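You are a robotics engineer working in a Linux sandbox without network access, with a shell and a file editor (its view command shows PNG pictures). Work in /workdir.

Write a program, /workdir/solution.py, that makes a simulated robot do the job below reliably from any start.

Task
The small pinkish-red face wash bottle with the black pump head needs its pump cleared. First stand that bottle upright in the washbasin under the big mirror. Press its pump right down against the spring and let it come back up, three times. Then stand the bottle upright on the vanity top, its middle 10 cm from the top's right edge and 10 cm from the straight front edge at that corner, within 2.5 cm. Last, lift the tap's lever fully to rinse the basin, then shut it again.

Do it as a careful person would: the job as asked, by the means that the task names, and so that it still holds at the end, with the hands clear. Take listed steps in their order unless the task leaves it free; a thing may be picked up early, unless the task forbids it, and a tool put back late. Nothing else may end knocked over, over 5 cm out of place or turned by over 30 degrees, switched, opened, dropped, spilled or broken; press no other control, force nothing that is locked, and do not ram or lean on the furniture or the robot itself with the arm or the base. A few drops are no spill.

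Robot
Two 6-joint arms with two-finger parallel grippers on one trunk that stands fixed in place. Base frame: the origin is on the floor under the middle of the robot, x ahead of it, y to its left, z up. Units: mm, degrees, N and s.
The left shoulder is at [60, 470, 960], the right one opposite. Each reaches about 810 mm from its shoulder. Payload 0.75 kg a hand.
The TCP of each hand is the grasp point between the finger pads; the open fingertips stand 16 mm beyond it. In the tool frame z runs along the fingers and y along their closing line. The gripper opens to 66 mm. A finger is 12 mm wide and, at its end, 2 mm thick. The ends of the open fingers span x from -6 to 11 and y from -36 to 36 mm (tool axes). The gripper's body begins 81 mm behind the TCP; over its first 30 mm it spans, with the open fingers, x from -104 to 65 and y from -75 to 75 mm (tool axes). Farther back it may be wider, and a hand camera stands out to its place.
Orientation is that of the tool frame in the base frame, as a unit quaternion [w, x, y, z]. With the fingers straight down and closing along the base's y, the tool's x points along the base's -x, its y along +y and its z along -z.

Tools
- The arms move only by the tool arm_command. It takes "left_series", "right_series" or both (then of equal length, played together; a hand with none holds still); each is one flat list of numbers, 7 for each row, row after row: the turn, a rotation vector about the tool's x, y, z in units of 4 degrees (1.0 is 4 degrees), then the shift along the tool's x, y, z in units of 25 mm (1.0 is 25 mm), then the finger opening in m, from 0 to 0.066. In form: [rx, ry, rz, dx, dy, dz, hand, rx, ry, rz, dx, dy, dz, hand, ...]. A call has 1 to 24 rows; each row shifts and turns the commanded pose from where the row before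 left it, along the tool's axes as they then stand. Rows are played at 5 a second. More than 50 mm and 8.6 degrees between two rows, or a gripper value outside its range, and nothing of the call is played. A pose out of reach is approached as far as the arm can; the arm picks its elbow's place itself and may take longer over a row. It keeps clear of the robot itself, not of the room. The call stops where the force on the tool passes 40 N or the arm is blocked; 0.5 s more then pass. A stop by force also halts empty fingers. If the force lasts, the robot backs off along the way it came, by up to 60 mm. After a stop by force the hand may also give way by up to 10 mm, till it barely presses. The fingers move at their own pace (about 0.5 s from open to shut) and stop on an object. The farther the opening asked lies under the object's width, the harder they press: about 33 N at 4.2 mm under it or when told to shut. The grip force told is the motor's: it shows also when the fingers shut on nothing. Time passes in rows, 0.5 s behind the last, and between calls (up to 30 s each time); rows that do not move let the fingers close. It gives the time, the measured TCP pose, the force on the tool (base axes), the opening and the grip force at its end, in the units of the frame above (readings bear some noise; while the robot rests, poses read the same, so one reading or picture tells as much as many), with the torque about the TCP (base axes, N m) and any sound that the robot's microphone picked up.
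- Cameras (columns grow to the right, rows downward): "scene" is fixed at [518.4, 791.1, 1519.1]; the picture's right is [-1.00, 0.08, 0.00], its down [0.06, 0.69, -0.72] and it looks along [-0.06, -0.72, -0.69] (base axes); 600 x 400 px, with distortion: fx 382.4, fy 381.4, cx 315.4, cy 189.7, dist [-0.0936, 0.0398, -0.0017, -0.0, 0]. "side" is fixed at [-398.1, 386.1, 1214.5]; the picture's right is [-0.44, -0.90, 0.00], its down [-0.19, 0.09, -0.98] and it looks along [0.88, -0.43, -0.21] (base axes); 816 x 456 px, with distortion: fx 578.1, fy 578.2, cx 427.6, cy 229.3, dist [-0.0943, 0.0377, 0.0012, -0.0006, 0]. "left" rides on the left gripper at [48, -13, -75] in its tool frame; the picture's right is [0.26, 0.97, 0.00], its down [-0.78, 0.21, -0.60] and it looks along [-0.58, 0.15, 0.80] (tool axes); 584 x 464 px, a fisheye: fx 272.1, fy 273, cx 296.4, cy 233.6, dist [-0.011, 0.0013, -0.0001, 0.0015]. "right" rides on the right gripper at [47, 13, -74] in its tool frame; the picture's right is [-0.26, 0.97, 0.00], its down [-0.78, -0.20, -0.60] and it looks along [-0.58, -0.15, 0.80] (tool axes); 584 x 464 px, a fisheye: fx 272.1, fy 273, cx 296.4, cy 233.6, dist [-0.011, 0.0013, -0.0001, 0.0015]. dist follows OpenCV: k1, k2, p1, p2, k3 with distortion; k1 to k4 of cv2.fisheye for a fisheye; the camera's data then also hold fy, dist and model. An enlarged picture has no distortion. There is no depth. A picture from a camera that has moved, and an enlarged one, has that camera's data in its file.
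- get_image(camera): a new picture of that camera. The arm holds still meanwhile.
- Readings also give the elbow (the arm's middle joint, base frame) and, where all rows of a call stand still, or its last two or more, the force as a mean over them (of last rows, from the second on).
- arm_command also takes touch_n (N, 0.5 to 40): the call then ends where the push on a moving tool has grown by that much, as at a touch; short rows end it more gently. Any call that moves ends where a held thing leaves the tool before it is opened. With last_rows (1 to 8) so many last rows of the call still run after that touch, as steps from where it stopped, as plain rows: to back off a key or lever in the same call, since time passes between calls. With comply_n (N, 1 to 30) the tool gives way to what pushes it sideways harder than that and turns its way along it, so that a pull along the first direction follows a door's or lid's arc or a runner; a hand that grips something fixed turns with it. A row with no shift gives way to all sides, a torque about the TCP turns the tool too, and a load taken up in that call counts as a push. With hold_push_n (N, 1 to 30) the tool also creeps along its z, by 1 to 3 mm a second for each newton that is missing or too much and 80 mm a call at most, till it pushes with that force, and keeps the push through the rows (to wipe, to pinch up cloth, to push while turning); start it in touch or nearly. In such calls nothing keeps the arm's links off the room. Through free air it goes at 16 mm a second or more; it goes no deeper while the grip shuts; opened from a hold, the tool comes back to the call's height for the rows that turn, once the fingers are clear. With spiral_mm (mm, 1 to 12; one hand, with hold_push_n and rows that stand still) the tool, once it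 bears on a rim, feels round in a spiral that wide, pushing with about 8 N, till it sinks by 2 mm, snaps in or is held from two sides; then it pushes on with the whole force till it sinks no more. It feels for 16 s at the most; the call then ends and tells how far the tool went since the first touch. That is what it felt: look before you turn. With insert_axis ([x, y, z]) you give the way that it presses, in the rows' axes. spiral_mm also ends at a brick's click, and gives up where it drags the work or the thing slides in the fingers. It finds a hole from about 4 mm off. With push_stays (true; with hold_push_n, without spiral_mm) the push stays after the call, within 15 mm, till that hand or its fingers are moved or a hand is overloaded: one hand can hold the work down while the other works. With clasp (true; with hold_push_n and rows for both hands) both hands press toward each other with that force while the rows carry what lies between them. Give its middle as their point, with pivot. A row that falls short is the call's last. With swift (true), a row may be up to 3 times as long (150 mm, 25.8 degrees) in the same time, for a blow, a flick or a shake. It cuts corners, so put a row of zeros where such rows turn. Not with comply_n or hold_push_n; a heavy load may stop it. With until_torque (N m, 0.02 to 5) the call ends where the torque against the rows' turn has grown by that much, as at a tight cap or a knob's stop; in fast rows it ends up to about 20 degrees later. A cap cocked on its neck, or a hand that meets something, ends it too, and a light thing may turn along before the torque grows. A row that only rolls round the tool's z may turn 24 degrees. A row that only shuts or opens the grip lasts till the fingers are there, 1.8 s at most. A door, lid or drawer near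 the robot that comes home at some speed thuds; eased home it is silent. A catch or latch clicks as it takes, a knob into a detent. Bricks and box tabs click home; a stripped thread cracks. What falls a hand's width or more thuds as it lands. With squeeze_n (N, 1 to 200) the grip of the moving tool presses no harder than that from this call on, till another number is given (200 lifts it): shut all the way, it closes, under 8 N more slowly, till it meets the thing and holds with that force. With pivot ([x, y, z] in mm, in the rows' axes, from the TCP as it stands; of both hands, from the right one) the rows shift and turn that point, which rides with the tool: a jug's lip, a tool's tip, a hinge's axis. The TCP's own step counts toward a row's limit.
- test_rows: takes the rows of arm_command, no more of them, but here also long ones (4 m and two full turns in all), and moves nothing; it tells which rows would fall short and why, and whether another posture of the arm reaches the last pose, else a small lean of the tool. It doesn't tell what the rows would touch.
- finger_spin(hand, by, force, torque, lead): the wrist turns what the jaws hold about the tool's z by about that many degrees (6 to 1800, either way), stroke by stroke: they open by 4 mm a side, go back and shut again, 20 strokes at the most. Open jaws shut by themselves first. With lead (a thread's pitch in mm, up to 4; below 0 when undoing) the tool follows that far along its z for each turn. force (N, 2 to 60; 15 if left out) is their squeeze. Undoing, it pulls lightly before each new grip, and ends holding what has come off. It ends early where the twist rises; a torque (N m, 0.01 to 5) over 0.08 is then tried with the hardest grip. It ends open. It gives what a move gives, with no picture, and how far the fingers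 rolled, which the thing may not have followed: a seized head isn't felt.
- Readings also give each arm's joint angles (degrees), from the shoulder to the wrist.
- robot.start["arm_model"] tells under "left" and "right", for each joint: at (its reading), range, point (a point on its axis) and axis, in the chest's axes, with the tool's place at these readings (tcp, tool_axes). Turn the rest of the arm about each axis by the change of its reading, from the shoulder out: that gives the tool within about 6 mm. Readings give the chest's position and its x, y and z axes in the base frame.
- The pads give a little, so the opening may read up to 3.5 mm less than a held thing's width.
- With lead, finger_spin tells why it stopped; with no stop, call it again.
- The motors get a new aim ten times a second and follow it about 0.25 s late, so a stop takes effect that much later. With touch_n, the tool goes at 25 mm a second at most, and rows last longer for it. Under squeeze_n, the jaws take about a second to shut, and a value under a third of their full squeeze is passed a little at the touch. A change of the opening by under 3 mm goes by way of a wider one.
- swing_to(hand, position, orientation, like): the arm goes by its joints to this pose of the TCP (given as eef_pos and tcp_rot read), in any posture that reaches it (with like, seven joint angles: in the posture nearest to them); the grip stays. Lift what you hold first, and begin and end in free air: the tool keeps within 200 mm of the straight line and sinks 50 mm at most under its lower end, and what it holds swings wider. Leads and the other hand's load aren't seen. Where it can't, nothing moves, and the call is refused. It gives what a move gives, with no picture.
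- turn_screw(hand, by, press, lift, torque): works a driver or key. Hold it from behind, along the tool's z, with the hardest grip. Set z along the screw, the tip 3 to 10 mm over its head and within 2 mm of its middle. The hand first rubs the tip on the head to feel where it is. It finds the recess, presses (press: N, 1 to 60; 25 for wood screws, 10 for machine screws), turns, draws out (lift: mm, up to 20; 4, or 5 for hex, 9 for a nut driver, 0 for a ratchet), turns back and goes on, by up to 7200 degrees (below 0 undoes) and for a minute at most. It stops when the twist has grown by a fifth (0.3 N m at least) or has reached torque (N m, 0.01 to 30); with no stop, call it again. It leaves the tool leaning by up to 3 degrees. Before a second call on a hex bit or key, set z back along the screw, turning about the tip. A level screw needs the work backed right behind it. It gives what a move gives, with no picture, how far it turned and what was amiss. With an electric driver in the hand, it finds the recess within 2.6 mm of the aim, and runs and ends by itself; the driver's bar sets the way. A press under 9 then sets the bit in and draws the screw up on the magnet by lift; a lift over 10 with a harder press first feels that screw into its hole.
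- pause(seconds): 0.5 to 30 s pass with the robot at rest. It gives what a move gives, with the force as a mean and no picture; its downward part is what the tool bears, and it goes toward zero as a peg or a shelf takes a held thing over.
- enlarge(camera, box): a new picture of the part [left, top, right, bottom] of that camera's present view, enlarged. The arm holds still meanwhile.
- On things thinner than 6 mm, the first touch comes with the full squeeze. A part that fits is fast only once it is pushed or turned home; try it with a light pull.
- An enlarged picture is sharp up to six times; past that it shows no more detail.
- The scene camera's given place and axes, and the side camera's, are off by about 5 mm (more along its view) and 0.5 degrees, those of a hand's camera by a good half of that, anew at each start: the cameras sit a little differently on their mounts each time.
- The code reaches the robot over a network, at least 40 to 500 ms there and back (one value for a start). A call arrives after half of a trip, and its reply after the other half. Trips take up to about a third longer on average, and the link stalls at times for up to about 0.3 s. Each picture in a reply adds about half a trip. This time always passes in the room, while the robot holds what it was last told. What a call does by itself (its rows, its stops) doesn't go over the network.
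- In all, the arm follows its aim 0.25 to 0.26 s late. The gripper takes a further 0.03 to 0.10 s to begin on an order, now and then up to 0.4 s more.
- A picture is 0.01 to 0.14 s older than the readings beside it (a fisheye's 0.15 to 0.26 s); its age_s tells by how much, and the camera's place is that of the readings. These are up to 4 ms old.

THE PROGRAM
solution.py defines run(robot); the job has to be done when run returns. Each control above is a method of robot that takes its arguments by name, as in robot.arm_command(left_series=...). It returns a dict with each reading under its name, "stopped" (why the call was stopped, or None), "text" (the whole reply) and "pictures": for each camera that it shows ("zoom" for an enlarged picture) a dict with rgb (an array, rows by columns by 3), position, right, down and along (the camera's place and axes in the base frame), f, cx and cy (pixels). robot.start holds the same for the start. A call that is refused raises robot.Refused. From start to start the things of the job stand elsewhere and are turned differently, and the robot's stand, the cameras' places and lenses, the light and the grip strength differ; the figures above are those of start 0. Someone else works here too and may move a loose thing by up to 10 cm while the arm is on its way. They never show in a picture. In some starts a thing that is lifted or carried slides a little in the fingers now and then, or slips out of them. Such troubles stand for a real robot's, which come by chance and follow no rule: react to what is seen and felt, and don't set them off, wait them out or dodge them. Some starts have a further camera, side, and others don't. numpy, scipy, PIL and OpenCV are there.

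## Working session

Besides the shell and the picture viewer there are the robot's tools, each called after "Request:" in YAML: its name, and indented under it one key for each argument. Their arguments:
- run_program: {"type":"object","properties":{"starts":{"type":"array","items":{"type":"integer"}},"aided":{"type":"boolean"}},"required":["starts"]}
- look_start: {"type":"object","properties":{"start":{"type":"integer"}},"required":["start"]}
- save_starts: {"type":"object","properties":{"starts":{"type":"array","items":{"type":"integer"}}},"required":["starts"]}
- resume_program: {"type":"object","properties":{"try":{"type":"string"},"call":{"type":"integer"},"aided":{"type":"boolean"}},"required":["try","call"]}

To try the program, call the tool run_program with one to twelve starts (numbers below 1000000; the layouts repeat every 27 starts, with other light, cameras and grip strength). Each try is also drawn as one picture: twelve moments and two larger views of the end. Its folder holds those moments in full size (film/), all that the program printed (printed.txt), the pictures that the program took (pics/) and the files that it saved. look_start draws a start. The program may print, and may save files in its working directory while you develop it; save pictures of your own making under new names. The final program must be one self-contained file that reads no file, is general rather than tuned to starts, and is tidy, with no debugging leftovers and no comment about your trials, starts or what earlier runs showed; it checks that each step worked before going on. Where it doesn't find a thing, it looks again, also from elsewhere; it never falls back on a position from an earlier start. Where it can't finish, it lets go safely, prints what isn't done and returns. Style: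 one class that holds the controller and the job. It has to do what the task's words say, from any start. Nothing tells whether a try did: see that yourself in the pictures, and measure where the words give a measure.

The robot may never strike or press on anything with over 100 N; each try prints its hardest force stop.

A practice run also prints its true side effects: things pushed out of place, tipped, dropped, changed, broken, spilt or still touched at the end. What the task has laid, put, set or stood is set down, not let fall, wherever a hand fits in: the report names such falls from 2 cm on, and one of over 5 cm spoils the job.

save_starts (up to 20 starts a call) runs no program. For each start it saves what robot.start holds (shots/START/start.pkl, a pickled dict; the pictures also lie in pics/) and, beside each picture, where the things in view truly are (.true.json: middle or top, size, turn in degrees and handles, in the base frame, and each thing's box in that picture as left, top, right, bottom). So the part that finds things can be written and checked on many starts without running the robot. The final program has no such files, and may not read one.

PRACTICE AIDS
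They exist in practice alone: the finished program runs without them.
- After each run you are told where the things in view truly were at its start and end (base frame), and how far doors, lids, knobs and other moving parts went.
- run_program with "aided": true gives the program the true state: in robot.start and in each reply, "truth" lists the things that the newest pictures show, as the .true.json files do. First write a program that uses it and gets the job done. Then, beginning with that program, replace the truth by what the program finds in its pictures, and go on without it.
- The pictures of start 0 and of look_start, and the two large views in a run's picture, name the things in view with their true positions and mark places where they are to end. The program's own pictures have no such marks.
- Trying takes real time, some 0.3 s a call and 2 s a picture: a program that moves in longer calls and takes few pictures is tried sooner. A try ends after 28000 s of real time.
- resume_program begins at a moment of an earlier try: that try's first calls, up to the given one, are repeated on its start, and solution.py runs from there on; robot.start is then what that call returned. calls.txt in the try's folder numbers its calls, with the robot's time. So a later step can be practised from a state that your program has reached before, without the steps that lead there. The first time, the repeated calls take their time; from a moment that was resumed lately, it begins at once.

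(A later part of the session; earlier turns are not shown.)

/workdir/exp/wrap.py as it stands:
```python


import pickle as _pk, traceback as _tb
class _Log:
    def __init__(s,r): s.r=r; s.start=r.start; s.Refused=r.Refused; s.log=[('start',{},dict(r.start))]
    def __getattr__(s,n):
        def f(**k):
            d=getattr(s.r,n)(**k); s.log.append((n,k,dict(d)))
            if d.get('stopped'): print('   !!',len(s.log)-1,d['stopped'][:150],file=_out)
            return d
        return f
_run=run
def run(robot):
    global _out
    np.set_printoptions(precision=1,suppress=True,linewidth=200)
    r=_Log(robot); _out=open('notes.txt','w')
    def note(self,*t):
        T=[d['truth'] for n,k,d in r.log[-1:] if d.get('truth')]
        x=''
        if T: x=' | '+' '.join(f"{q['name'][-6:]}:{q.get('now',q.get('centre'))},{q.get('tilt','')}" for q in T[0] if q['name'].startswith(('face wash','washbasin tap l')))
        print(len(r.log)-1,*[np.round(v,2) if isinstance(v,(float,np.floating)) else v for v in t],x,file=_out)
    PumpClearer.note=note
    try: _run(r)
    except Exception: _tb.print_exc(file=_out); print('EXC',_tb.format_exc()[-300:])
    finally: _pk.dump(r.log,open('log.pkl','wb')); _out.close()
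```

```bash
cd /workdir && ls && cat mk.sh && wc -l job.py && sed -n 1,330p job.py
```

```text
an1.py
an2.py
ba.py
ba_feat.pkl
ba_feat.py
ba_out.pkl
brief.py
dev.py
exp
fit1.py
fric.py
geo.py
job.py
lev.py
mk.sh
mont.py
pics
runs
shots
show.py
solution.py
start0
summ.py
sumup.py
t1.py
t10.py
t11.py
t12.py
t13.py
t14.py
t15.py
t2.py
t3.py
t4.py
t5.py
t6.py
t7.py
t8.py
t9.py
v
cat job.py $1 exp/wrap.py > solution.py
1027 job.py
"""Clear the pump of the face wash bottle in the washbasin, put the bottle away, rinse the basin.

Units are mm, degrees and N, in the base frame. The left arm does the job with its hand camera, which it
first calibrates on the room. The right arm only fetches a bottle that the left one can't get at.
"""
import itertools

import cv2
import numpy as np
from scipy import ndimage
from scipy.optimize import least_squares
from scipy.sparse import coo_matrix
from scipy.sparse.csgraph import connected_components
from scipy.spatial.transform import Rotation

UP = np.array([0.0, 0.0, 1.0])
CLOSING = np.array([0.0, 1.0, 0.0])          # the fingers' closing line, tool frame

# Arm
JOINTS = [0, 1, 3, 4, 5, 6]                  # the readings that belong to real joints
OPEN = 66.0
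TIP = np.array([3.0, 0.0, 16.0])             # middle of the shut fingertips, tool frame
HAND = 200.0                                 # wrist to TCP
EASY_REACH, REACH = 570.0, 592.0             # shoulder to wrist
OFFSET_SPREAD = [1.0, 1.5, 1.5, 3.0, 3.0, 4.0] + [0.3] * 3 + [3.0] * 3   # joints, camera turn, camera shift
HULL = np.array([[x, y, z] for x, half, z in ((-104, 24, -103), (-75, 24, -140), (65, 26, -66), (65, 26, -90),
                                              (28, 75, -81), (-28, 75, -81), (28, 75, -111), (-28, 75, -111),
                                              (40, 40, -HAND), (-40, 40, -HAND))
                 for y in np.linspace(-half, half, 5)])   # the gripper's body, tool frame
FIRST_LAG = [[-0.15, -1.6, -0.6, -0.3, -0.3, -0.3], [0.15, 0.5, 0.2, 0.3, 0.3, 0.3]]

# Bottle: rows of height, radius and slope of its outline
BODY = np.array([[h, 24.8, 0] for h in range(8, 92, 7)] + [[99, 23.6, -0.25], [106, 21.2, -0.45], [113, 17.5, -0.65]])
BLACK = np.array([[124, 13.3, 0], [128, 13.3, 0], [132, 13.3, 0], [145, 3.8, 0], [150, 3.8, 0], [160, 12, 0], [163, 12, 0]])
RADIUS, COLLAR, HEIGHT, STROKE = 25.0, 121.0, 168.0, 13.0
GRASP_HEIGHT, GRASP_SHORT, GRASP_PITCH = 70.0, 3.0, 30.0   # TCP over the foot and short of the axis
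SHOULDER = 97.0                              # a hold above this is off the straight body
BASIN_PITCH = 23.0                           # a flatter hand would meet the basin's rim
LIFT = 70.0                                  # over the top: clears the basin's rim
PRESSES = 3
GOAL, STOPOVER = (100, 100), (85, 145)       # from the top's front edge and from its right edge

DRAIN_RADIUS = 28.0
LEVER_SLOPE, LEVER_HALF, LEVER_SWING, LEVER_PITCH = 12.3, 11.5, 28.0, 40.0
LEVER_FROM_DRAIN, PIVOT_FROM_TIP, HOLD_FROM_TIP = np.array([[64, 3, 241], [104, 0, -41], [16, 0, -6.0]])
LEVER_VIEWS = [((-80, -98, 87), 20, 65), ((-30, 0, 67), 0, 70), ((-40, 72, 57), -30, 55)]
OTHER_LEVER_VIEWS = [((-60, -55, 75), 10, 65), ((-60, 10, 50), -5, 55), ((-55, 50, 80), -20, 65)]
RINSE_SECONDS = 4

# The left hand's views from high above the furniture (mirrored for the right): position, azimuth, pitch, roll
SURVEY = [((370, 300, 1120), -10, 85, 0), ((440, 400, 1070), -30, 65, 0), ((490, 330, 1070), 5, 50, 0),
          ((480, 230, 1080), 10, 70, 20), ((400, 260, 1210), -35, 70, -15), ((470, 200, 1070), -55, 55, 0),
          ((450, 70, 1080), -65, 55, 0), ((430, 80, 1080), -30, 55, -20), ((330, 90, 1110), -45, 70, 20),
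          ((330, 160, 1030), -25, 55, 0), ((340, 240, 1030), -55, 60, 0), ((420, 140, 1080), -45, 65, 0)]
SEARCH = [11, 6, 8, 3, 1, 0]                 # those that show the top and the basin
SURVEY_SHIFTS = [(0, 0, 0), (-25, 20, 25), (-10, -25, 40)]   # for looking again


def unit(v):
    return v / np.maximum(np.linalg.norm(v, axis=-1, keepdims=True), 1e-9)


def turn(degrees):
    """Rotation matrix of a rotation vector."""
    return Rotation.from_rotvec(degrees, degrees=True).as_matrix()


def turn_of(matrix):
    """Rotation vector of a rotation matrix."""
    return Rotation.from_matrix(matrix).as_rotvec(degrees=True)


def heading(azimuth):
    a = np.radians(azimuth)
    return np.stack([np.cos(a), np.sin(a), np.zeros_like(a)], -1)


def azimuth_of(v):
    return np.degrees(np.arctan2(v[1], v[0]))


def angle_between(a, b):
    return np.degrees(np.arccos(np.clip(unit(a) @ unit(b), -1, 1)))


def facing(azimuth, pitch, roll=0.0):
    """Tool axes with the fingers toward azimuth, pitch below the level, the camera underneath."""
    return turn([0, 0, azimuth]) @ turn([0, 90 + pitch, 0]) @ turn([0, 0, roll])


class PumpClearer:
    def __init__(self, robot, hand):
        self.robot = robot
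        self.hand, self.side = hand, 1 if hand == "left" else -1
        self.helper = None
        self.model = robot.start["arm_model"][self.hand]
        self.chest = np.array(robot.start["chest position"])
        self.shoulder = self.chest + self.model["point"][1]
        self.offsets = np.zeros(12)
        self.lag = np.array(FIRST_LAG)
        self.opening = OPEN
        self.clear = None
        self.random = np.random.default_rng(0)
        self.read(robot.start)
        self.home = self.aim = self.kinematics(self.joints)[:2]
        self.lead = np.zeros(6)
        self.drain = self.corner = self.yaw = None
        self.foot, self.axis = None, UP
        self.hold = None

    # ------------------------------------------------------------------ arm model

    def kinematics(self, joints):
        """TCP position, tool axes and Jacobian (per degree) at these joint angles."""
        rotation, shift, axes, points = np.eye(3), self.chest, [], []
        for angle, i in zip(joints, JOINTS):
            axis, point = unit(np.array(self.model["axis"][i])), np.array(self.model["point"][i])
            axes.append(rotation @ axis)
            points.append(rotation @ point + shift)
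            step = turn(axis * (angle - self.model["at"][i]))
            shift, rotation = shift + rotation @ (point - step @ point), rotation @ step
        position = rotation @ self.model["tcp"] + shift
        jacobian = np.vstack([np.radians(np.cross(axes, position - points)).T, np.transpose(axes)])
        return position, turn(turn_of(rotation @ np.transpose(self.model["tool_axes"]))), jacobian

    def solve(self, position, axes, seed, damping=1e-3):
        """Joint angles near seed for a pose, and the miss that is left."""
        joints, weight = np.array(seed, float), np.array([1, 1, 1, 3, 3, 3.0])
        for _ in range(40):
            at, turned, jacobian = self.kinematics(joints)
            miss = np.r_[position - at, turn_of(axes @ turned.T)] * weight
            if np.abs(miss).max() < 0.02:
                break
            jacobian = jacobian * weight[:, None]
            step = np.linalg.solve(jacobian.T @ jacobian + damping * np.eye(6), jacobian.T @ miss)
            joints += step / max(1.0, np.abs(step).max() / 15)
        return joints, np.linalg.norm(miss)

    def read(self, reply):
        """Take in the readings of a reply; the pose reading is finer than the joint readings."""
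        joints = np.array(reply[self.hand + "_joint angles"])[JOINTS]
        w, x, y, z = reply[self.hand + "_tcp_rot"]
        at, turned, jacobian = self.kinematics(joints)
        miss = np.r_[reply[self.hand + "_eef_pos"] - at, turn_of(Rotation.from_quat([x, y, z, w]).as_matrix() @ turned.T)]
        self.joints = joints + np.linalg.solve(jacobian.T @ jacobian + 0.3 * np.eye(6), jacobian.T @ miss)
        self.force = np.array(reply.get(self.hand + "_mean force") or reply[self.hand + "_force"])
        self.gap = reply[self.hand + "_finger_gap"]
        self.stopped = reply["stopped"]

    def pose(self):
        """True TCP position and tool axes."""
        return self.kinematics(self.joints + self.offsets[:6])[:2]

    # ------------------------------------------------------------------ motion

    def play(self, poses, still=1):
        """Command these poses, in the frame of the readings. False if the arm was stopped."""
        rows = []
        for position, axes in poses:
            shift, spin = position - self.aim[0], turn_of(self.aim[1].T @ axes)
            count = int(max(np.linalg.norm(shift) / 45, np.linalg.norm(spin) / 8)) + 1
            for k in range(count):
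                now = self.aim[1] @ turn(spin * k / count)
                rows.append([*spin / count / 4, *now.T @ shift / count / 25, self.opening / 1000])
            self.aim = position, axes
        rows += [[0.0] * 6 + [self.opening / 1000]] * still
        for first in range(0, len(rows), 24):
            series = [float(v) for row in rows[first:first + 24] for v in row]
            self.read(self.robot.arm_command(**{self.hand + "_series": series}))
            if self.stopped:
                self.aim, self.lead = self.kinematics(self.joints)[:2], np.zeros(6)
                return False
        return True

    def line(self, position, axes, step, joints=None):
        """Joint readings along the straight way to a true pose; None if out of reach."""
        joints = (self.joints if joints is None else joints) + self.offsets[:6]
        at, turned, _ = self.kinematics(joints)
        spin = turn_of(turned.T @ axes)
        count = int(max(np.linalg.norm(position - at) / step, np.linalg.norm(spin) / 6)) + 1
        way = []
        for part in np.arange(1, count + 1) / count:
            joints, miss = self.solve(at + (position - at) * part, turned @ turn(spin * part), joints)
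            if miss > 0.5:
                return None
            way.append(joints - self.offsets[:6])
        return way

    def move(self, position, axes=None, step=30.0, within=None, still=1, touching=False):
        """Go straight to a true pose, each joint led by the lag that its friction has shown."""
        position = np.asarray(position, float)
        axes = self.pose()[1] if axes is None else axes
        for attempt in range(6):
            way = self.line(position, axes, step)
            if way is None:
                raise RuntimeError("a place is out of the arm's reach")
            poses, last = [], self.joints
            for joints in way:
                travel = joints - last
                moving = np.abs(travel) > 0.05
                self.lead = np.where(moving, self.lag[(travel > 0).astype(int), range(6)], self.lead)
                last = np.where(moving, joints, last)
                poses.append(self.kinematics(joints + self.lead)[:2])
            if not self.play(poses, still):
                if touching or attempt > 1 or self.hold is not None and not self.holding():
                    return False
                continue
            if touching:
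                break
            lag = way[-1] + self.lead - self.joints
            for j in np.flatnonzero(np.abs(travel) > 0.05):
                self.lag[int(travel[j] > 0), j] = np.clip(lag[j], FIRST_LAG[0][j] - 1.5, FIRST_LAG[1][j] + 1.0)
            self.lead = lag
            if within is None or np.linalg.norm(self.pose()[0] - position) <= within:
                break
        return True

    def feel(self, way, progress, least, most, slack, steer=0.0, firm=np.inf):
        """Follow close-set positions till the hand gets no farther. True if its progress is then in range."""
        axes, reached, trim, stops = self.pose()[1], [], np.zeros(3), 0
        for i, target in enumerate(way[1:]):
            along = unit(target - way[i])
            forced = not self.move(target + trim, axes, step=60, touching=True)
            reached.append(self.pose()[0])
            behind, made = target - reached[-1], progress(reached[-1])
            trim += steer * (behind - along * (behind @ along))
            stuck = i >= 3 and (reached[-1] - reached[-4]) @ along < 0.2 * np.linalg.norm(target - way[i - 2])
            slow = i >= 1 and (reached[-1] - reached[-2]) @ along < 0.35 * np.linalg.norm(target - way[i])
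            halted = forced or stuck or slow and np.linalg.norm(self.force) > firm
            stops += forced
            self.note("feel", behind, reached[-1], self.force, self.gap, self.stopped)
            if halted and made > least or made > most or stops > 2 or behind @ along > slack:
                return least < made < most
        return False

    def ease(self, down=0.0):
        """Take the push off whatever the hand touches, but for so many mm downward."""
        position, axes, _ = self.kinematics(self.joints)
        self.lead = np.zeros(6)
        self.play([(position - UP * down, axes)])

    def grip(self, opening):
        self.opening = opening
        self.play([], still=3)

    # ------------------------------------------------------------------ hand camera

    def look(self):
        """A picture of the hand camera, with the joint readings and the camera's place on the tool."""
        view = dict(self.robot.get_image(camera=self.hand)["pictures"][self.hand])
        at, turned, _ = self.kinematics(self.joints)
        axes = turn(turn_of(np.column_stack([view["right"], view["down"], view["along"]])))
        view.update(joints=self.joints, mount=(turned.T @ (view["position"] - at), turned.T @ axes))
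        view["eye"], view["axes"] = self.camera(view, self.offsets)
        red, green, blue = np.moveaxis(cv2.GaussianBlur(view["rgb"].astype(np.float32), (0, 0), 0.7), 2, 0)
        view["grey"] = (red + green + blue) / 3
        view["red"] = np.clip((red - green - 0.6 * np.abs(green - blue)) / (red + green + 30), 0, 0.22) / 0.22
        return view

    def look_from(self, position, axes):
        self.move(position, axes, step=40, still=2)
        return self.look()

    def look_round(self, places, shift):
        """Pictures from these places of the survey, each shifted so."""
        return [self.look_from(np.add(position, shift) * [1, self.side, 1],
                               facing(azimuth * self.side, pitch, roll * self.side))
                for position, azimuth, pitch, roll in places]

    def calibrated_views(self):
        """Survey the furniture anew at each request; only surveys that calibrate the arm are given."""
        for shift in SURVEY_SHIFTS:
            views = self.look_round(SURVEY, shift)
            self.learn_camera(views)
            if self.calibrate(views):
                yield views

    def camera(self, view, offsets):
        """Where the camera truly stood, given the errors of the joint readings and of its mount."""
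        at, turned, _ = self.kinematics(view["joints"] + offsets[:6])
        return at + turned @ (view["mount"][0] + offsets[9:]), turned @ view["mount"][1] @ turn(offsets[6:9])

    @staticmethod
    def lens(view, angle):
        """Distance from the picture's middle, in focal lengths, of a ray at this angle."""
        k, square = view["dist"], angle * angle
        return angle * (1 + square * (k[0] + square * (k[1] + square * (k[2] + square * k[3]))))

    def rays(self, view, pixels):
        flat = (pixels - [view["cx"], view["cy"]]) / [view["f"], view["fy"]]
        angle = radius = np.linalg.norm(flat, axis=1, keepdims=True)
        for _ in range(6):
            angle = angle + radius - self.lens(view, angle)
        return np.hstack([unit(flat) * np.sin(angle), np.cos(angle)])

    def pixels(self, view, points):
        x, y, z = np.moveaxis(((points - view["eye"]) @ view["axes"]).astype(np.float32), -1, 0)
        side = np.hypot(x, y) + 1e-6
        scale = self.lens(view, np.arctan2(side, z)) / side
        return view["cx"] + view["f"] * scale * x, view["cy"] + view["fy"] * scale * y

    def matches(self, views):
        """Features of all views (their view, their ray) and the pairs of them that look alike."""
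        sift = cv2.SIFT_create(900, contrastThreshold=0.012, enable_precise_upscale=True)
        mask = cv2.erode(self.clear.astype(np.uint8), np.ones((9, 9)))
        owner, rays, looks = [], [], []
        for i, view in enumerate(views):
            points, look = sift.detectAndCompute(cv2.cvtColor(view["rgb"], cv2.COLOR_RGB2GRAY), mask)
            if points:
                owner += [i] * len(points)
                rays.append(self.rays(view, np.array([p.pt for p in points])))
                looks.append(np.sqrt(look / look.sum(1, keepdims=True)))
        owner, looks, pairs = np.array(owner), np.vstack(looks), []
        for first, second in itertools.combinations(np.unique(owner), 2):
            a, b = np.flatnonzero(owner == first), np.flatnonzero(owner == second)
            distance = 1 - looks[a] @ looks[b].T
            best, next_best = np.partition(distance, 1, axis=1)[:, :2].T
            mate = distance.argmin(1)
            good = (distance.argmin(0)[mate] == np.arange(len(a))) & (best < 0.6 * next_best)
            pairs.append(np.column_stack([a[good], b[mate[good]]]))
        return owner, np.vstack(rays), np.vstack(pairs).T

    def calibrate(self, views):
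        """Find the errors of the joint readings and the camera mount that make all views agree."""
        owner, rays, (a, b) = self.matches(views)
        focal = views[0]["f"]

        def sights(offsets):
            eyes, axes = map(np.array, zip(*(self.camera(view, offsets) for view in views)))
            return eyes[owner], np.einsum("nij,nj->ni", axes[owner], rays)
```

```bash
cd /workdir && sed -n 330,700p job.py
```

```text
            return eyes[owner], np.einsum("nij,nj->ni", axes[owner], rays)

        def pair_misses(offsets):
            eye, ray = sights(offsets)
            base = unit(eye[b] - eye[a])
            first, second = np.cross(base, ray[a]), np.cross(base, ray[b])
            return focal * (first * ray[b]).sum(1) / np.sqrt((first ** 2 + second ** 2).sum(1) + 1e-4)

        def track_misses(offsets):
            eye, ray = (part[used] for part in sights(offsets))
            across = np.eye(3) - ray[:, :, None] * ray[:, None]
            left, right = np.tile(np.eye(3) * 1e-7, (track.max() + 1, 1, 1)), np.zeros((track.max() + 1, 3, 1))
            np.add.at(left, track, across)
            np.add.at(right, track, across @ eye[..., None])
            return focal * (unit(np.linalg.solve(left, right)[track, :, 0] - eye) - ray)

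        def fit(misses, offsets, scale):
            def residuals(x):
                miss = misses(x).ravel() / scale
                return np.r_[np.sign(miss) * np.sqrt(np.log1p(miss ** 2)), x / OFFSET_SPREAD]
            return least_squares(residuals, offsets, max_nfev=15).x

        offsets = self.offsets
        for scale in (10, 3, 1):
            offsets = fit(pair_misses, offsets, scale)
        good = np.abs(pair_misses(offsets)) < 1.5
        links = coo_matrix((np.ones(good.sum()), (a[good], b[good])), (len(owner),) * 2)
        tracks = connected_components(links, directed=False)[1]
        used = np.bincount(tracks)[tracks] >= 3
        if used.sum() < 150:
            return False
        for limit in (6, 3):
            track = np.unique(tracks[used], return_inverse=True)[1]
            worst = ndimage.maximum(np.linalg.norm(track_misses(offsets), axis=1), track, np.arange(track.max() + 1))
            used[used] = worst[track] < limit
            track = np.unique(tracks[used], return_inverse=True)[1]
            offsets = fit(track_misses, offsets, 1.0)
        self.offsets = offsets
        for view in views:
            view["eye"], view["axes"] = self.camera(view, offsets)
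        self.note('calibrated', offsets, len(a), good.sum(), used.sum(), np.median(np.linalg.norm(track_misses(offsets), axis=1)).round(2))
        return used.sum() >= 100

    def learn_camera(self, views):
        """The camera's white, and the part of its picture that the open fingers leave clear."""
        stack = np.array([cv2.blur(view["rgb"], (3, 3)) for view in views], np.float32)
        brightest = stack.mean(3).max(0)
        clear = ndimage.binary_opening(brightest > 0.55 * np.percentile(brightest, 80), iterations=3)
        self.clear = ndimage.binary_erosion(clear, iterations=3)

    # ------------------------------------------------------------------ fitting shapes to pictures

    def sample(self, view, kind, points):
        """The picture's value at these points; NaN where the camera can't see them."""
        column, row = self.pixels(view, points)
        return ndimage.map_coordinates(np.where(self.clear, view[kind], np.nan), [row, column], order=1, cval=np.nan)

    def brighter(self, view, light, dark, full):
        """How much brighter the first points are than the second, from -1 to 1."""
        light, dark = self.sample(view, "grey", light), self.sample(view, "grey", dark)
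        return np.clip((light - dark) / (np.maximum(light, dark) + 10) / full, -1, 1)

    @staticmethod
    def seen_mean(values, doubt):
        """Mean of what was seen, drawn toward zero when that is little."""
        return np.nansum(values, -1) / (np.isfinite(values).sum(-1) + doubt)

    @staticmethod
    def peaks(score, ranges, count=1, apart=40.0):
        """The best separate points of a grid."""
        grid = np.stack(np.meshgrid(*ranges, indexing="ij"), -1).reshape(-1, len(ranges))
        values = np.concatenate([score(grid[i:i + 4000]) for i in range(0, len(grid), 4000)])
        found = []
        for _ in range(count):
            found.append(grid[values.argmax()])
            values[np.linalg.norm(grid - found[-1], axis=1) < apart] = -np.inf
        return found

    def climb(self, score, start, spread, rounds=8):
        """The best point near start and its score, by a cloud of guesses that narrows on it."""
        best, cover = np.asarray(start, float), np.diag(np.square(spread))
        for _ in range(rounds):
            cloud = np.vstack([best, self.random.multivariate_normal(best, cover, 60 * len(best))])
            values = score(cloud)
            elite = cloud[np.argsort(-values)[:len(cloud) // 7]]
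            best, cover = elite[0], 0.25 * cover + 0.75 * np.cov(elite.T)
        return best, values.max()

    def find_drain(self, views):
        """The middle of the drain: a dark disc in the white bowl."""
        ring = heading(np.arange(0, 360, 30.0))

        def blob(places):
            values = []
            for view in views:
                inner = self.sample(view, "grey", places[:, None] + ring * 15).mean(1)
                outer = np.sort(self.sample(view, "grey", places[:, None] + ring * 42), 1)
                values.append(np.clip((outer[:, 1] - inner) / (outer[:, -1] + 10) / 0.2, -1, 1))
            return self.seen_mean(np.transpose(values), 2)

        def rim(places, margin):
            return self.seen_mean(np.hstack([
                self.brighter(view, places[:, None] + ring * (DRAIN_RADIUS + margin),
                              places[:, None] + ring * (DRAIN_RADIUS - margin), 0.25) for view in views]), 12)

        place = self.peaks(blob, [np.arange(350, 700, 10.0), np.arange(50, 600, 10.0), np.arange(650, 800, 15.0)])[0]
        place, _ = self.climb(lambda p: rim(p, 6), place, [5, 5, 8])
        place, value = self.climb(lambda p: rim(p, 2.5), place, [2, 2, 3])
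        return place, value

    def find_corner(self, views, drain):
        """The top's front right corner and the azimuth of its right edge, which runs to the wall."""
        along_right, along_front = np.arange(12, 200, 17.0)[:, None], np.arange(12, 125, 10.0)[:, None]

        def edges(guesses, margin):
            corner, back, left = guesses[:, None, :3], heading(guesses[:, 3:]), heading(guesses[:, 3:] + 90)
            right, front = [], []
            for view in views:
                for values, line, inward in ((right, corner + back * along_right, left),
                                             (front, corner + left * along_front, back)):
                    step = self.brighter(view, line + inward * margin, line - inward * margin, 0.3)
                    values.append(np.where(((view["eye"] - corner) * inward).sum(-1) > -50, step, np.nan))
            return np.minimum(self.seen_mean(np.hstack(right), 6), self.seen_mean(np.hstack(front), 6)), \
                self.seen_mean(np.hstack(right + front), 6)

        ranges = [np.arange(-280, 0, 12.0) + drain[0], np.arange(-700, -300, 12.0) + drain[1],
                  np.arange(60, 170, 15.0) + drain[2], [0.0]]
        guess = self.peaks(lambda g: sum(edges(g, 12)), ranges)[0]
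        guess, _ = self.climb(lambda g: sum(edges(g, 6)), guess, [6, 6, 8, 2])
        guess, _ = self.climb(lambda g: sum(edges(g, 2.5)), guess, [3, 3, 4, 1])
        return guess[:3], guess[3], edges(guess[None], 4)[0][0]

    def bottle_match(self, view, feet, axes, margin):
        """How well bottles with these feet and axes fit the picture, from -1 to 1."""
        feet, axes = feet[:, None], axes[:, None]
        to_eye = view["eye"] - feet
        level = (to_eye * axes).sum(-1, keepdims=True)
        away = np.linalg.norm(to_eye - level * axes, axis=-1, keepdims=True) + 1e-6
        near = unit(to_eye - level * axes)
        aside = np.cross(axes, near)
        margin = np.maximum(margin, 2 * np.linalg.norm(to_eye - axes * HEIGHT / 2, axis=-1, keepdims=True) / view["f"])

        def flanks(profile):
            height, radius, slope = np.tile(profile, (2, 1)).T[..., None]
            cosine = np.clip((radius + slope * (level - height)) / away, -1, 1)
            out = near * cosine + aside * np.sqrt(1 - cosine ** 2) * np.repeat([1, -1], len(profile))[:, None]
            return feet + axes * height + out * radius, unit(out - slope * axes) * (cosine < 1)

        def rim(height, radius, end):
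            angle = np.radians([-60, -35, -12, 12, 35, 60])[:, None]
            side = np.where((level - height) * end < 0, 1, -1)
            out = side * near * np.cos(angle) + aside * np.sin(angle)
            points = feet + axes * height + out * radius
            normal = unit(np.cross(np.cross(axes, out), view["eye"] - points))
            return points, normal * np.sign((normal * (out + end * axes)).sum(-1, keepdims=True))

        def redder(points, normal):
            inner, outer = (self.sample(view, "red", points + normal * d) for d in (-margin, margin))
            return np.clip((inner - outer) / 0.6, -1, 1)

        def darker(points, normal):
            return self.brighter(view, points + normal * margin, points - normal * margin, 0.35)

        core = feet + axes * BODY[::2, :1]
        neck = feet + axes * COLLAR + 13.3 * unit(near + aside * np.linspace(-1, 1, 5)[:, None])
        black = self.sample(view, "grey", feet + axes * [[126], [130], [160], [163]])
        parts = [(0.30, redder(*flanks(BODY))), (0.08, redder(*rim(1.0, 23.5, -1))), (0.10, redder(neck, axes)),
                 (0.20, darker(*flanks(BLACK))), (0.10, darker(*rim(HEIGHT - 1.5, 11.0, 1))),
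                 (0.12, 2 * self.sample(view, "red", core) - 1), (0.10, np.clip((130 - black) / 40, -1, 1))]
        return sum(weight * self.seen_mean(values, 0.15 * values.shape[1]) for weight, values in parts)

    def fit_bottle(self, views, foot, axis=UP, spread=(4, 4, 3, 0.01, 0.01)):
        """The bottle's foot and axis near a guess, and how well they match."""
        across = np.linalg.svd(axis[None])[2][1:]

        def poses(guesses):
            axes = unit(axis + np.radians(guesses[:, 3:]) @ across)
            return guesses[:, :3] - axes * HEIGHT / 2, axes

        guess = np.r_[foot + axis * HEIGHT / 2, 0, 0]
        for margin, part in ((3.5, 1.0), (1.5, 0.7), (0.7, 0.4)):
            guess, value = self.climb(lambda g: np.mean([self.bottle_match(v, *poses(g), margin) for v in views], 0),
                                      guess, np.multiply(spread, part))
        feet, axes = poses(guess[None])
        return feet[0], axes[0], value

    def find_standing(self, views, middle, span):
        """The bottle standing on the level of middle, within span of it."""
        def match(feet):
            return np.mean([self.bottle_match(v, feet, np.tile(UP, (len(feet), 1)), 6.0) for v in views], 0)

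        ranges = [middle[0] + np.arange(-span, span, 7.0), middle[1] + np.arange(-span, span, 7.0), middle[2:]]
        return max((self.fit_bottle(views, foot) for foot in self.peaks(match, ranges, 3)), key=lambda fit: fit[2])

    def find_anyhow(self, views):
        """The bottle anywhere on the top or in the basin, standing or not."""
        ball = np.vstack([np.eye(3), -np.eye(3)]) * 13

        def redness(points, among):
            return self.seen_mean(np.hstack([self.sample(v, "red", points[:, None] + ball) for v in among]), 6)

        ranges = [np.arange(-60, 260, 10.0) + self.corner[0], np.arange(self.corner[1], self.drain[1] + 300, 10.0),
                  np.arange(self.drain[2] + 20, self.corner[2] + 70, 10.0)]
        axes = np.array([UP] + [heading(azimuth) * np.cos(rise) + UP * np.sin(rise)
                                for azimuth in np.arange(0, 360, 12.0) for rise in np.radians([-15, 0, 15, 35, 60])])
        axes, heights = np.repeat(axes, 7, 0), np.tile(np.arange(20, 90, 10.0), len(axes))[:, None]
        fits = []
        for middle in self.peaks(lambda points: redness(points, views), ranges, 5):
            seeing = sorted(views, key=lambda view: -redness(middle[None], [view])[0])[:3]
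            best = np.argmax(sum(self.bottle_match(v, middle - axes * heights, axes, 8.0) for v in seeing))
            foot, axis, value = self.fit_bottle(seeing, middle - axes[best] * heights[best], axes[best], (7, 7, 7, 6, 6))
            among_other_things = (foot + axis * 50)[0] > ranges[0][-1] + 20
            fits.append((foot, axis, 0.0 if among_other_things else value))
        return max(fits, key=lambda fit: fit[2])

    @staticmethod
    def seat(holds):
        """Foot and axis in the tool frame of a bottle held at this height, depth, swing, side shift and lean."""
        height, depth, swing, aside, lean = np.transpose(holds)[..., None]
        swing, lean = np.radians(swing), np.radians(lean)
        axis = unit(np.concatenate([-np.cos(swing), lean, -np.sin(swing)], -1))
        return np.cross(CLOSING, axis) * depth + CLOSING * aside - axis * height, axis

    def find_held(self, view):
        """The hold on the bottle, however it has slid or swung; the last one where the picture leaves doubt."""
        at, axes = self.pose()

        def match(holds, margin):
            feet, ups = self.seat(holds)
            change = np.minimum(0.002 * np.abs(holds - self.hold)[:, 1:3].sum(1), 0.035)
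            askew = 0.001 * np.square(holds[:, 3:]).sum(1)
            return self.bottle_match(view, at + feet @ axes.T, ups @ axes.T, margin) - change - askew

        ranges = [np.arange(45, 160, 4.0), np.arange(-20, 25, 4.0), np.arange(-30, 100, 4.0), [0.0], [0.0]]
        fits = []
        for hold in [self.hold] + self.peaks(lambda holds: match(holds, 4.0), ranges, 3, 14.0):
            for margin, part in ((3.0, 1.0), (1.5, 0.5), (0.8, 0.25)):
                hold, value = self.climb(lambda holds: match(holds, margin), hold, np.multiply([3, 3, 4, 1, 1], part))
            fits.append((hold, value))
        return max(fits, key=lambda fit: fit[1])

    def find_lever(self, views, guess, yaw, span):
        """The tip of the shut lever: its top is a dull strip between bright bevels, its front face is dark."""
        frame = turn([0, 0, yaw]) @ turn([0, LEVER_SLOPE, 0])
        back, left, _ = frame.T
        strip, face = back * np.arange(2, 36, 4.0)[:, None], np.array([[0, y, -3] for y in range(-8, 9, 2)]) @ frame.T

        def match(tips, margin):
            tips, values = tips[:, None], []
            for view in views:
                beyond = unit(np.cross(left, view["eye"] - tips - face)) * -(2.5 + margin)
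                values.append(self.brighter(view, tips + face + beyond, tips + face, 0.3))
                values += [self.brighter(view, tips + strip + side * (LEVER_HALF + margin),
                                         tips + strip + side * (LEVER_HALF - margin), 0.25) for side in (left, -left)]
            return self.seen_mean(np.hstack(values), 6)

        tips = self.peaks(lambda t: match(t, 2.0), [np.arange(-span, span, 2.5) + g for g in guess], 3, 8.0)
        return max((self.climb(lambda t: match(t, 1.2), tip, [1, 1, 1], 5) for tip in tips), key=lambda fit: fit[1])

    # ------------------------------------------------------------------ the bottle

    def note(self, *things):
        print(*[np.round(t, 2) if isinstance(t, (float, np.floating)) else t for t in things])

    def stance(self, foot):
        """The pose for a side grasp of a bottle standing there: the wrist bent and, if it can be, within reach."""
        radial = azimuth_of(foot - self.shoulder)
        bent = self.side * min(self.side * radial - 20, -60)
        choices = [(azimuth, GRASP_PITCH, EASY_REACH) for azimuth in np.linspace(bent, radial, 6)]
        for azimuth, pitch, reach in choices + [(radial, pitch, REACH) for pitch in (GRASP_PITCH, 24, 18)]:
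            point, axes = foot + UP * GRASP_HEIGHT - heading(azimuth) * GRASP_SHORT, facing(azimuth, pitch)
            if self.stretch(point, axes) < reach:
                break
        return point, axes

    def stance_over(self):
        """The roomiest pose for a grasp of the fallen bottle that lets it be stood up; None if there is none."""
        choices = []
        for swing, lean in itertools.product(range(6, 45, 6), range(-24, 25, 6)):
            axes = turn(self.axis * lean) @ facing(azimuth_of(self.axis), angle_between(self.axis, UP) + swing)
            point = self.foot + self.axis * (GRASP_HEIGHT + 5) - np.cross(axes[:, 1], self.axis) * 6
            hull = np.vstack([point + (HULL - [0, 0, back]) @ axes.T for back in (0, 50, 100)])
            room = np.min(hull[:, 2] - self.skyline(hull))
            if room > 5 and self.stretch(point - axes[:, 2] * 40, axes) < REACH - 4:
                choices.append((min(room, 25) - 0.3 * abs(lean) - 0.2 * abs(swing - 24), point, axes))
        return max(choices, key=lambda choice: choice[0])[1:] if choices else None

    def skyline(self, points):
        """Heights that the bowl, the top, the tap and the things along the wall stay under at these points."""
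        back, left, _ = ((points - self.drain) @ turn([0, 0, self.yaw])).T
        bowl = np.hypot((back + 47) / 167, left / 228)
        height = np.where(bowl < 1.25, self.drain[2] + 129 * np.clip((bowl - 0.4) / 0.6, 0, 1) ** 1.3, self.corner[2])
        tap, things = (back > 40) & (np.abs(left) < 45), (back > 35) & (left < -200) | (back > 140)
        return np.where(things, self.corner[2] + 230, np.where(tap, self.drain[2] + 255, height))

    def stretch(self, position, axes):
        """How far the wrist is from the shoulder in this pose."""
        return np.linalg.norm(position - HAND * axes[:, 2] - self.shoulder)

    def drawn_in(self, position, axes):
        """The position, or the nearest on its level that is within easy reach."""
        wrist = position - HAND * axes[:, 2] - self.shoulder
        excess = np.hypot(*wrist[:2]) - np.sqrt(EASY_REACH ** 2 - wrist[2] ** 2)
        return position - heading(azimuth_of(wrist)) * max(excess, 0.0)

    @staticmethod
    def backed_off(point, axes, distance):
        return point + (UP - heading(azimuth_of(axes[:, 2]))) * distance

    def holding(self):
        return 3 < self.gap < 2 * RADIUS + 4

    def rise(self):
        """Take the empty hand up clear of everything, from wherever it is."""
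        at, axes = self.pose()
        if at[2] < self.corner[2] + 190:
            self.move(self.drawn_in(np.r_[at[:2], self.corner[2] + 200], axes))

    def search(self):
        """Look over the basin and the top from high up for the bottle."""
        self.rise()
        for shift in SURVEY_SHIFTS:
            self.foot, self.axis, value = self.find_anyhow(self.look_round([SURVEY[i] for i in SEARCH], shift))
            self.note("search", self.foot, self.axis, value)
            if value > 0.4:
                return
        raise RuntimeError("the bottle is not to be seen")

    def sight(self, distance):
        """Look at the standing bottle from so far off its grasp. How far it is from where it was; inf if unseen."""
        point, axes = self.stance(self.foot)
        position = self.backed_off(point, axes, distance)
        if np.linalg.norm((position - self.pose()[0])[:2]) > 110:
            self.rise()
            self.move(np.r_[position[:2], max(position[2], self.corner[2] + 200)], axes)
        self.move(position, axes, step=20, within=4, still=2)
        view = self.look()
        for span in (22, 130):
            foot, _, value = self.find_standing([view], self.foot, span)
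            self.note("sight", distance, foot, value)
            if value > 0.42:
                moved, self.foot, self.axis = np.linalg.norm(foot - self.foot), foot, UP
                return moved
        self.foot = None
        return np.inf

    def at_hand(self):
        """Whether the bottle stands, and within reach."""
        return angle_between(self.axis, UP) < 20 and self.stretch(*self.stance(self.foot)) < REACH

    def locate(self):
        """Bring the open hand before the standing bottle, following it if it has moved or fallen."""
        for _ in range(10):
            if self.foot is None:
                self.search()
            if not self.at_hand():
                self.retrieve()
                continue
            near = np.linalg.norm(self.pose()[0] - self.foot - UP * GRASP_HEIGHT) < 120
            if self.sight(60 if near else 130) < 15 and (near or self.at_hand() and self.sight(60) < 15):
                return
        raise RuntimeError("the bottle is not to be seen standing")

    def retrieve(self):
        """Get a bottle that has fallen or is out of reach to stand on a free spot of the top."""
        if angle_between(self.axis, UP) >= 20 and self.stance_over():
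            return self.stand_up()
        if self.hand == "right":
            raise RuntimeError("neither arm can get at the bottle")
        self.withdraw()
        helper = self.helper = self.helper or PumpClearer(self.robot, "right")
```

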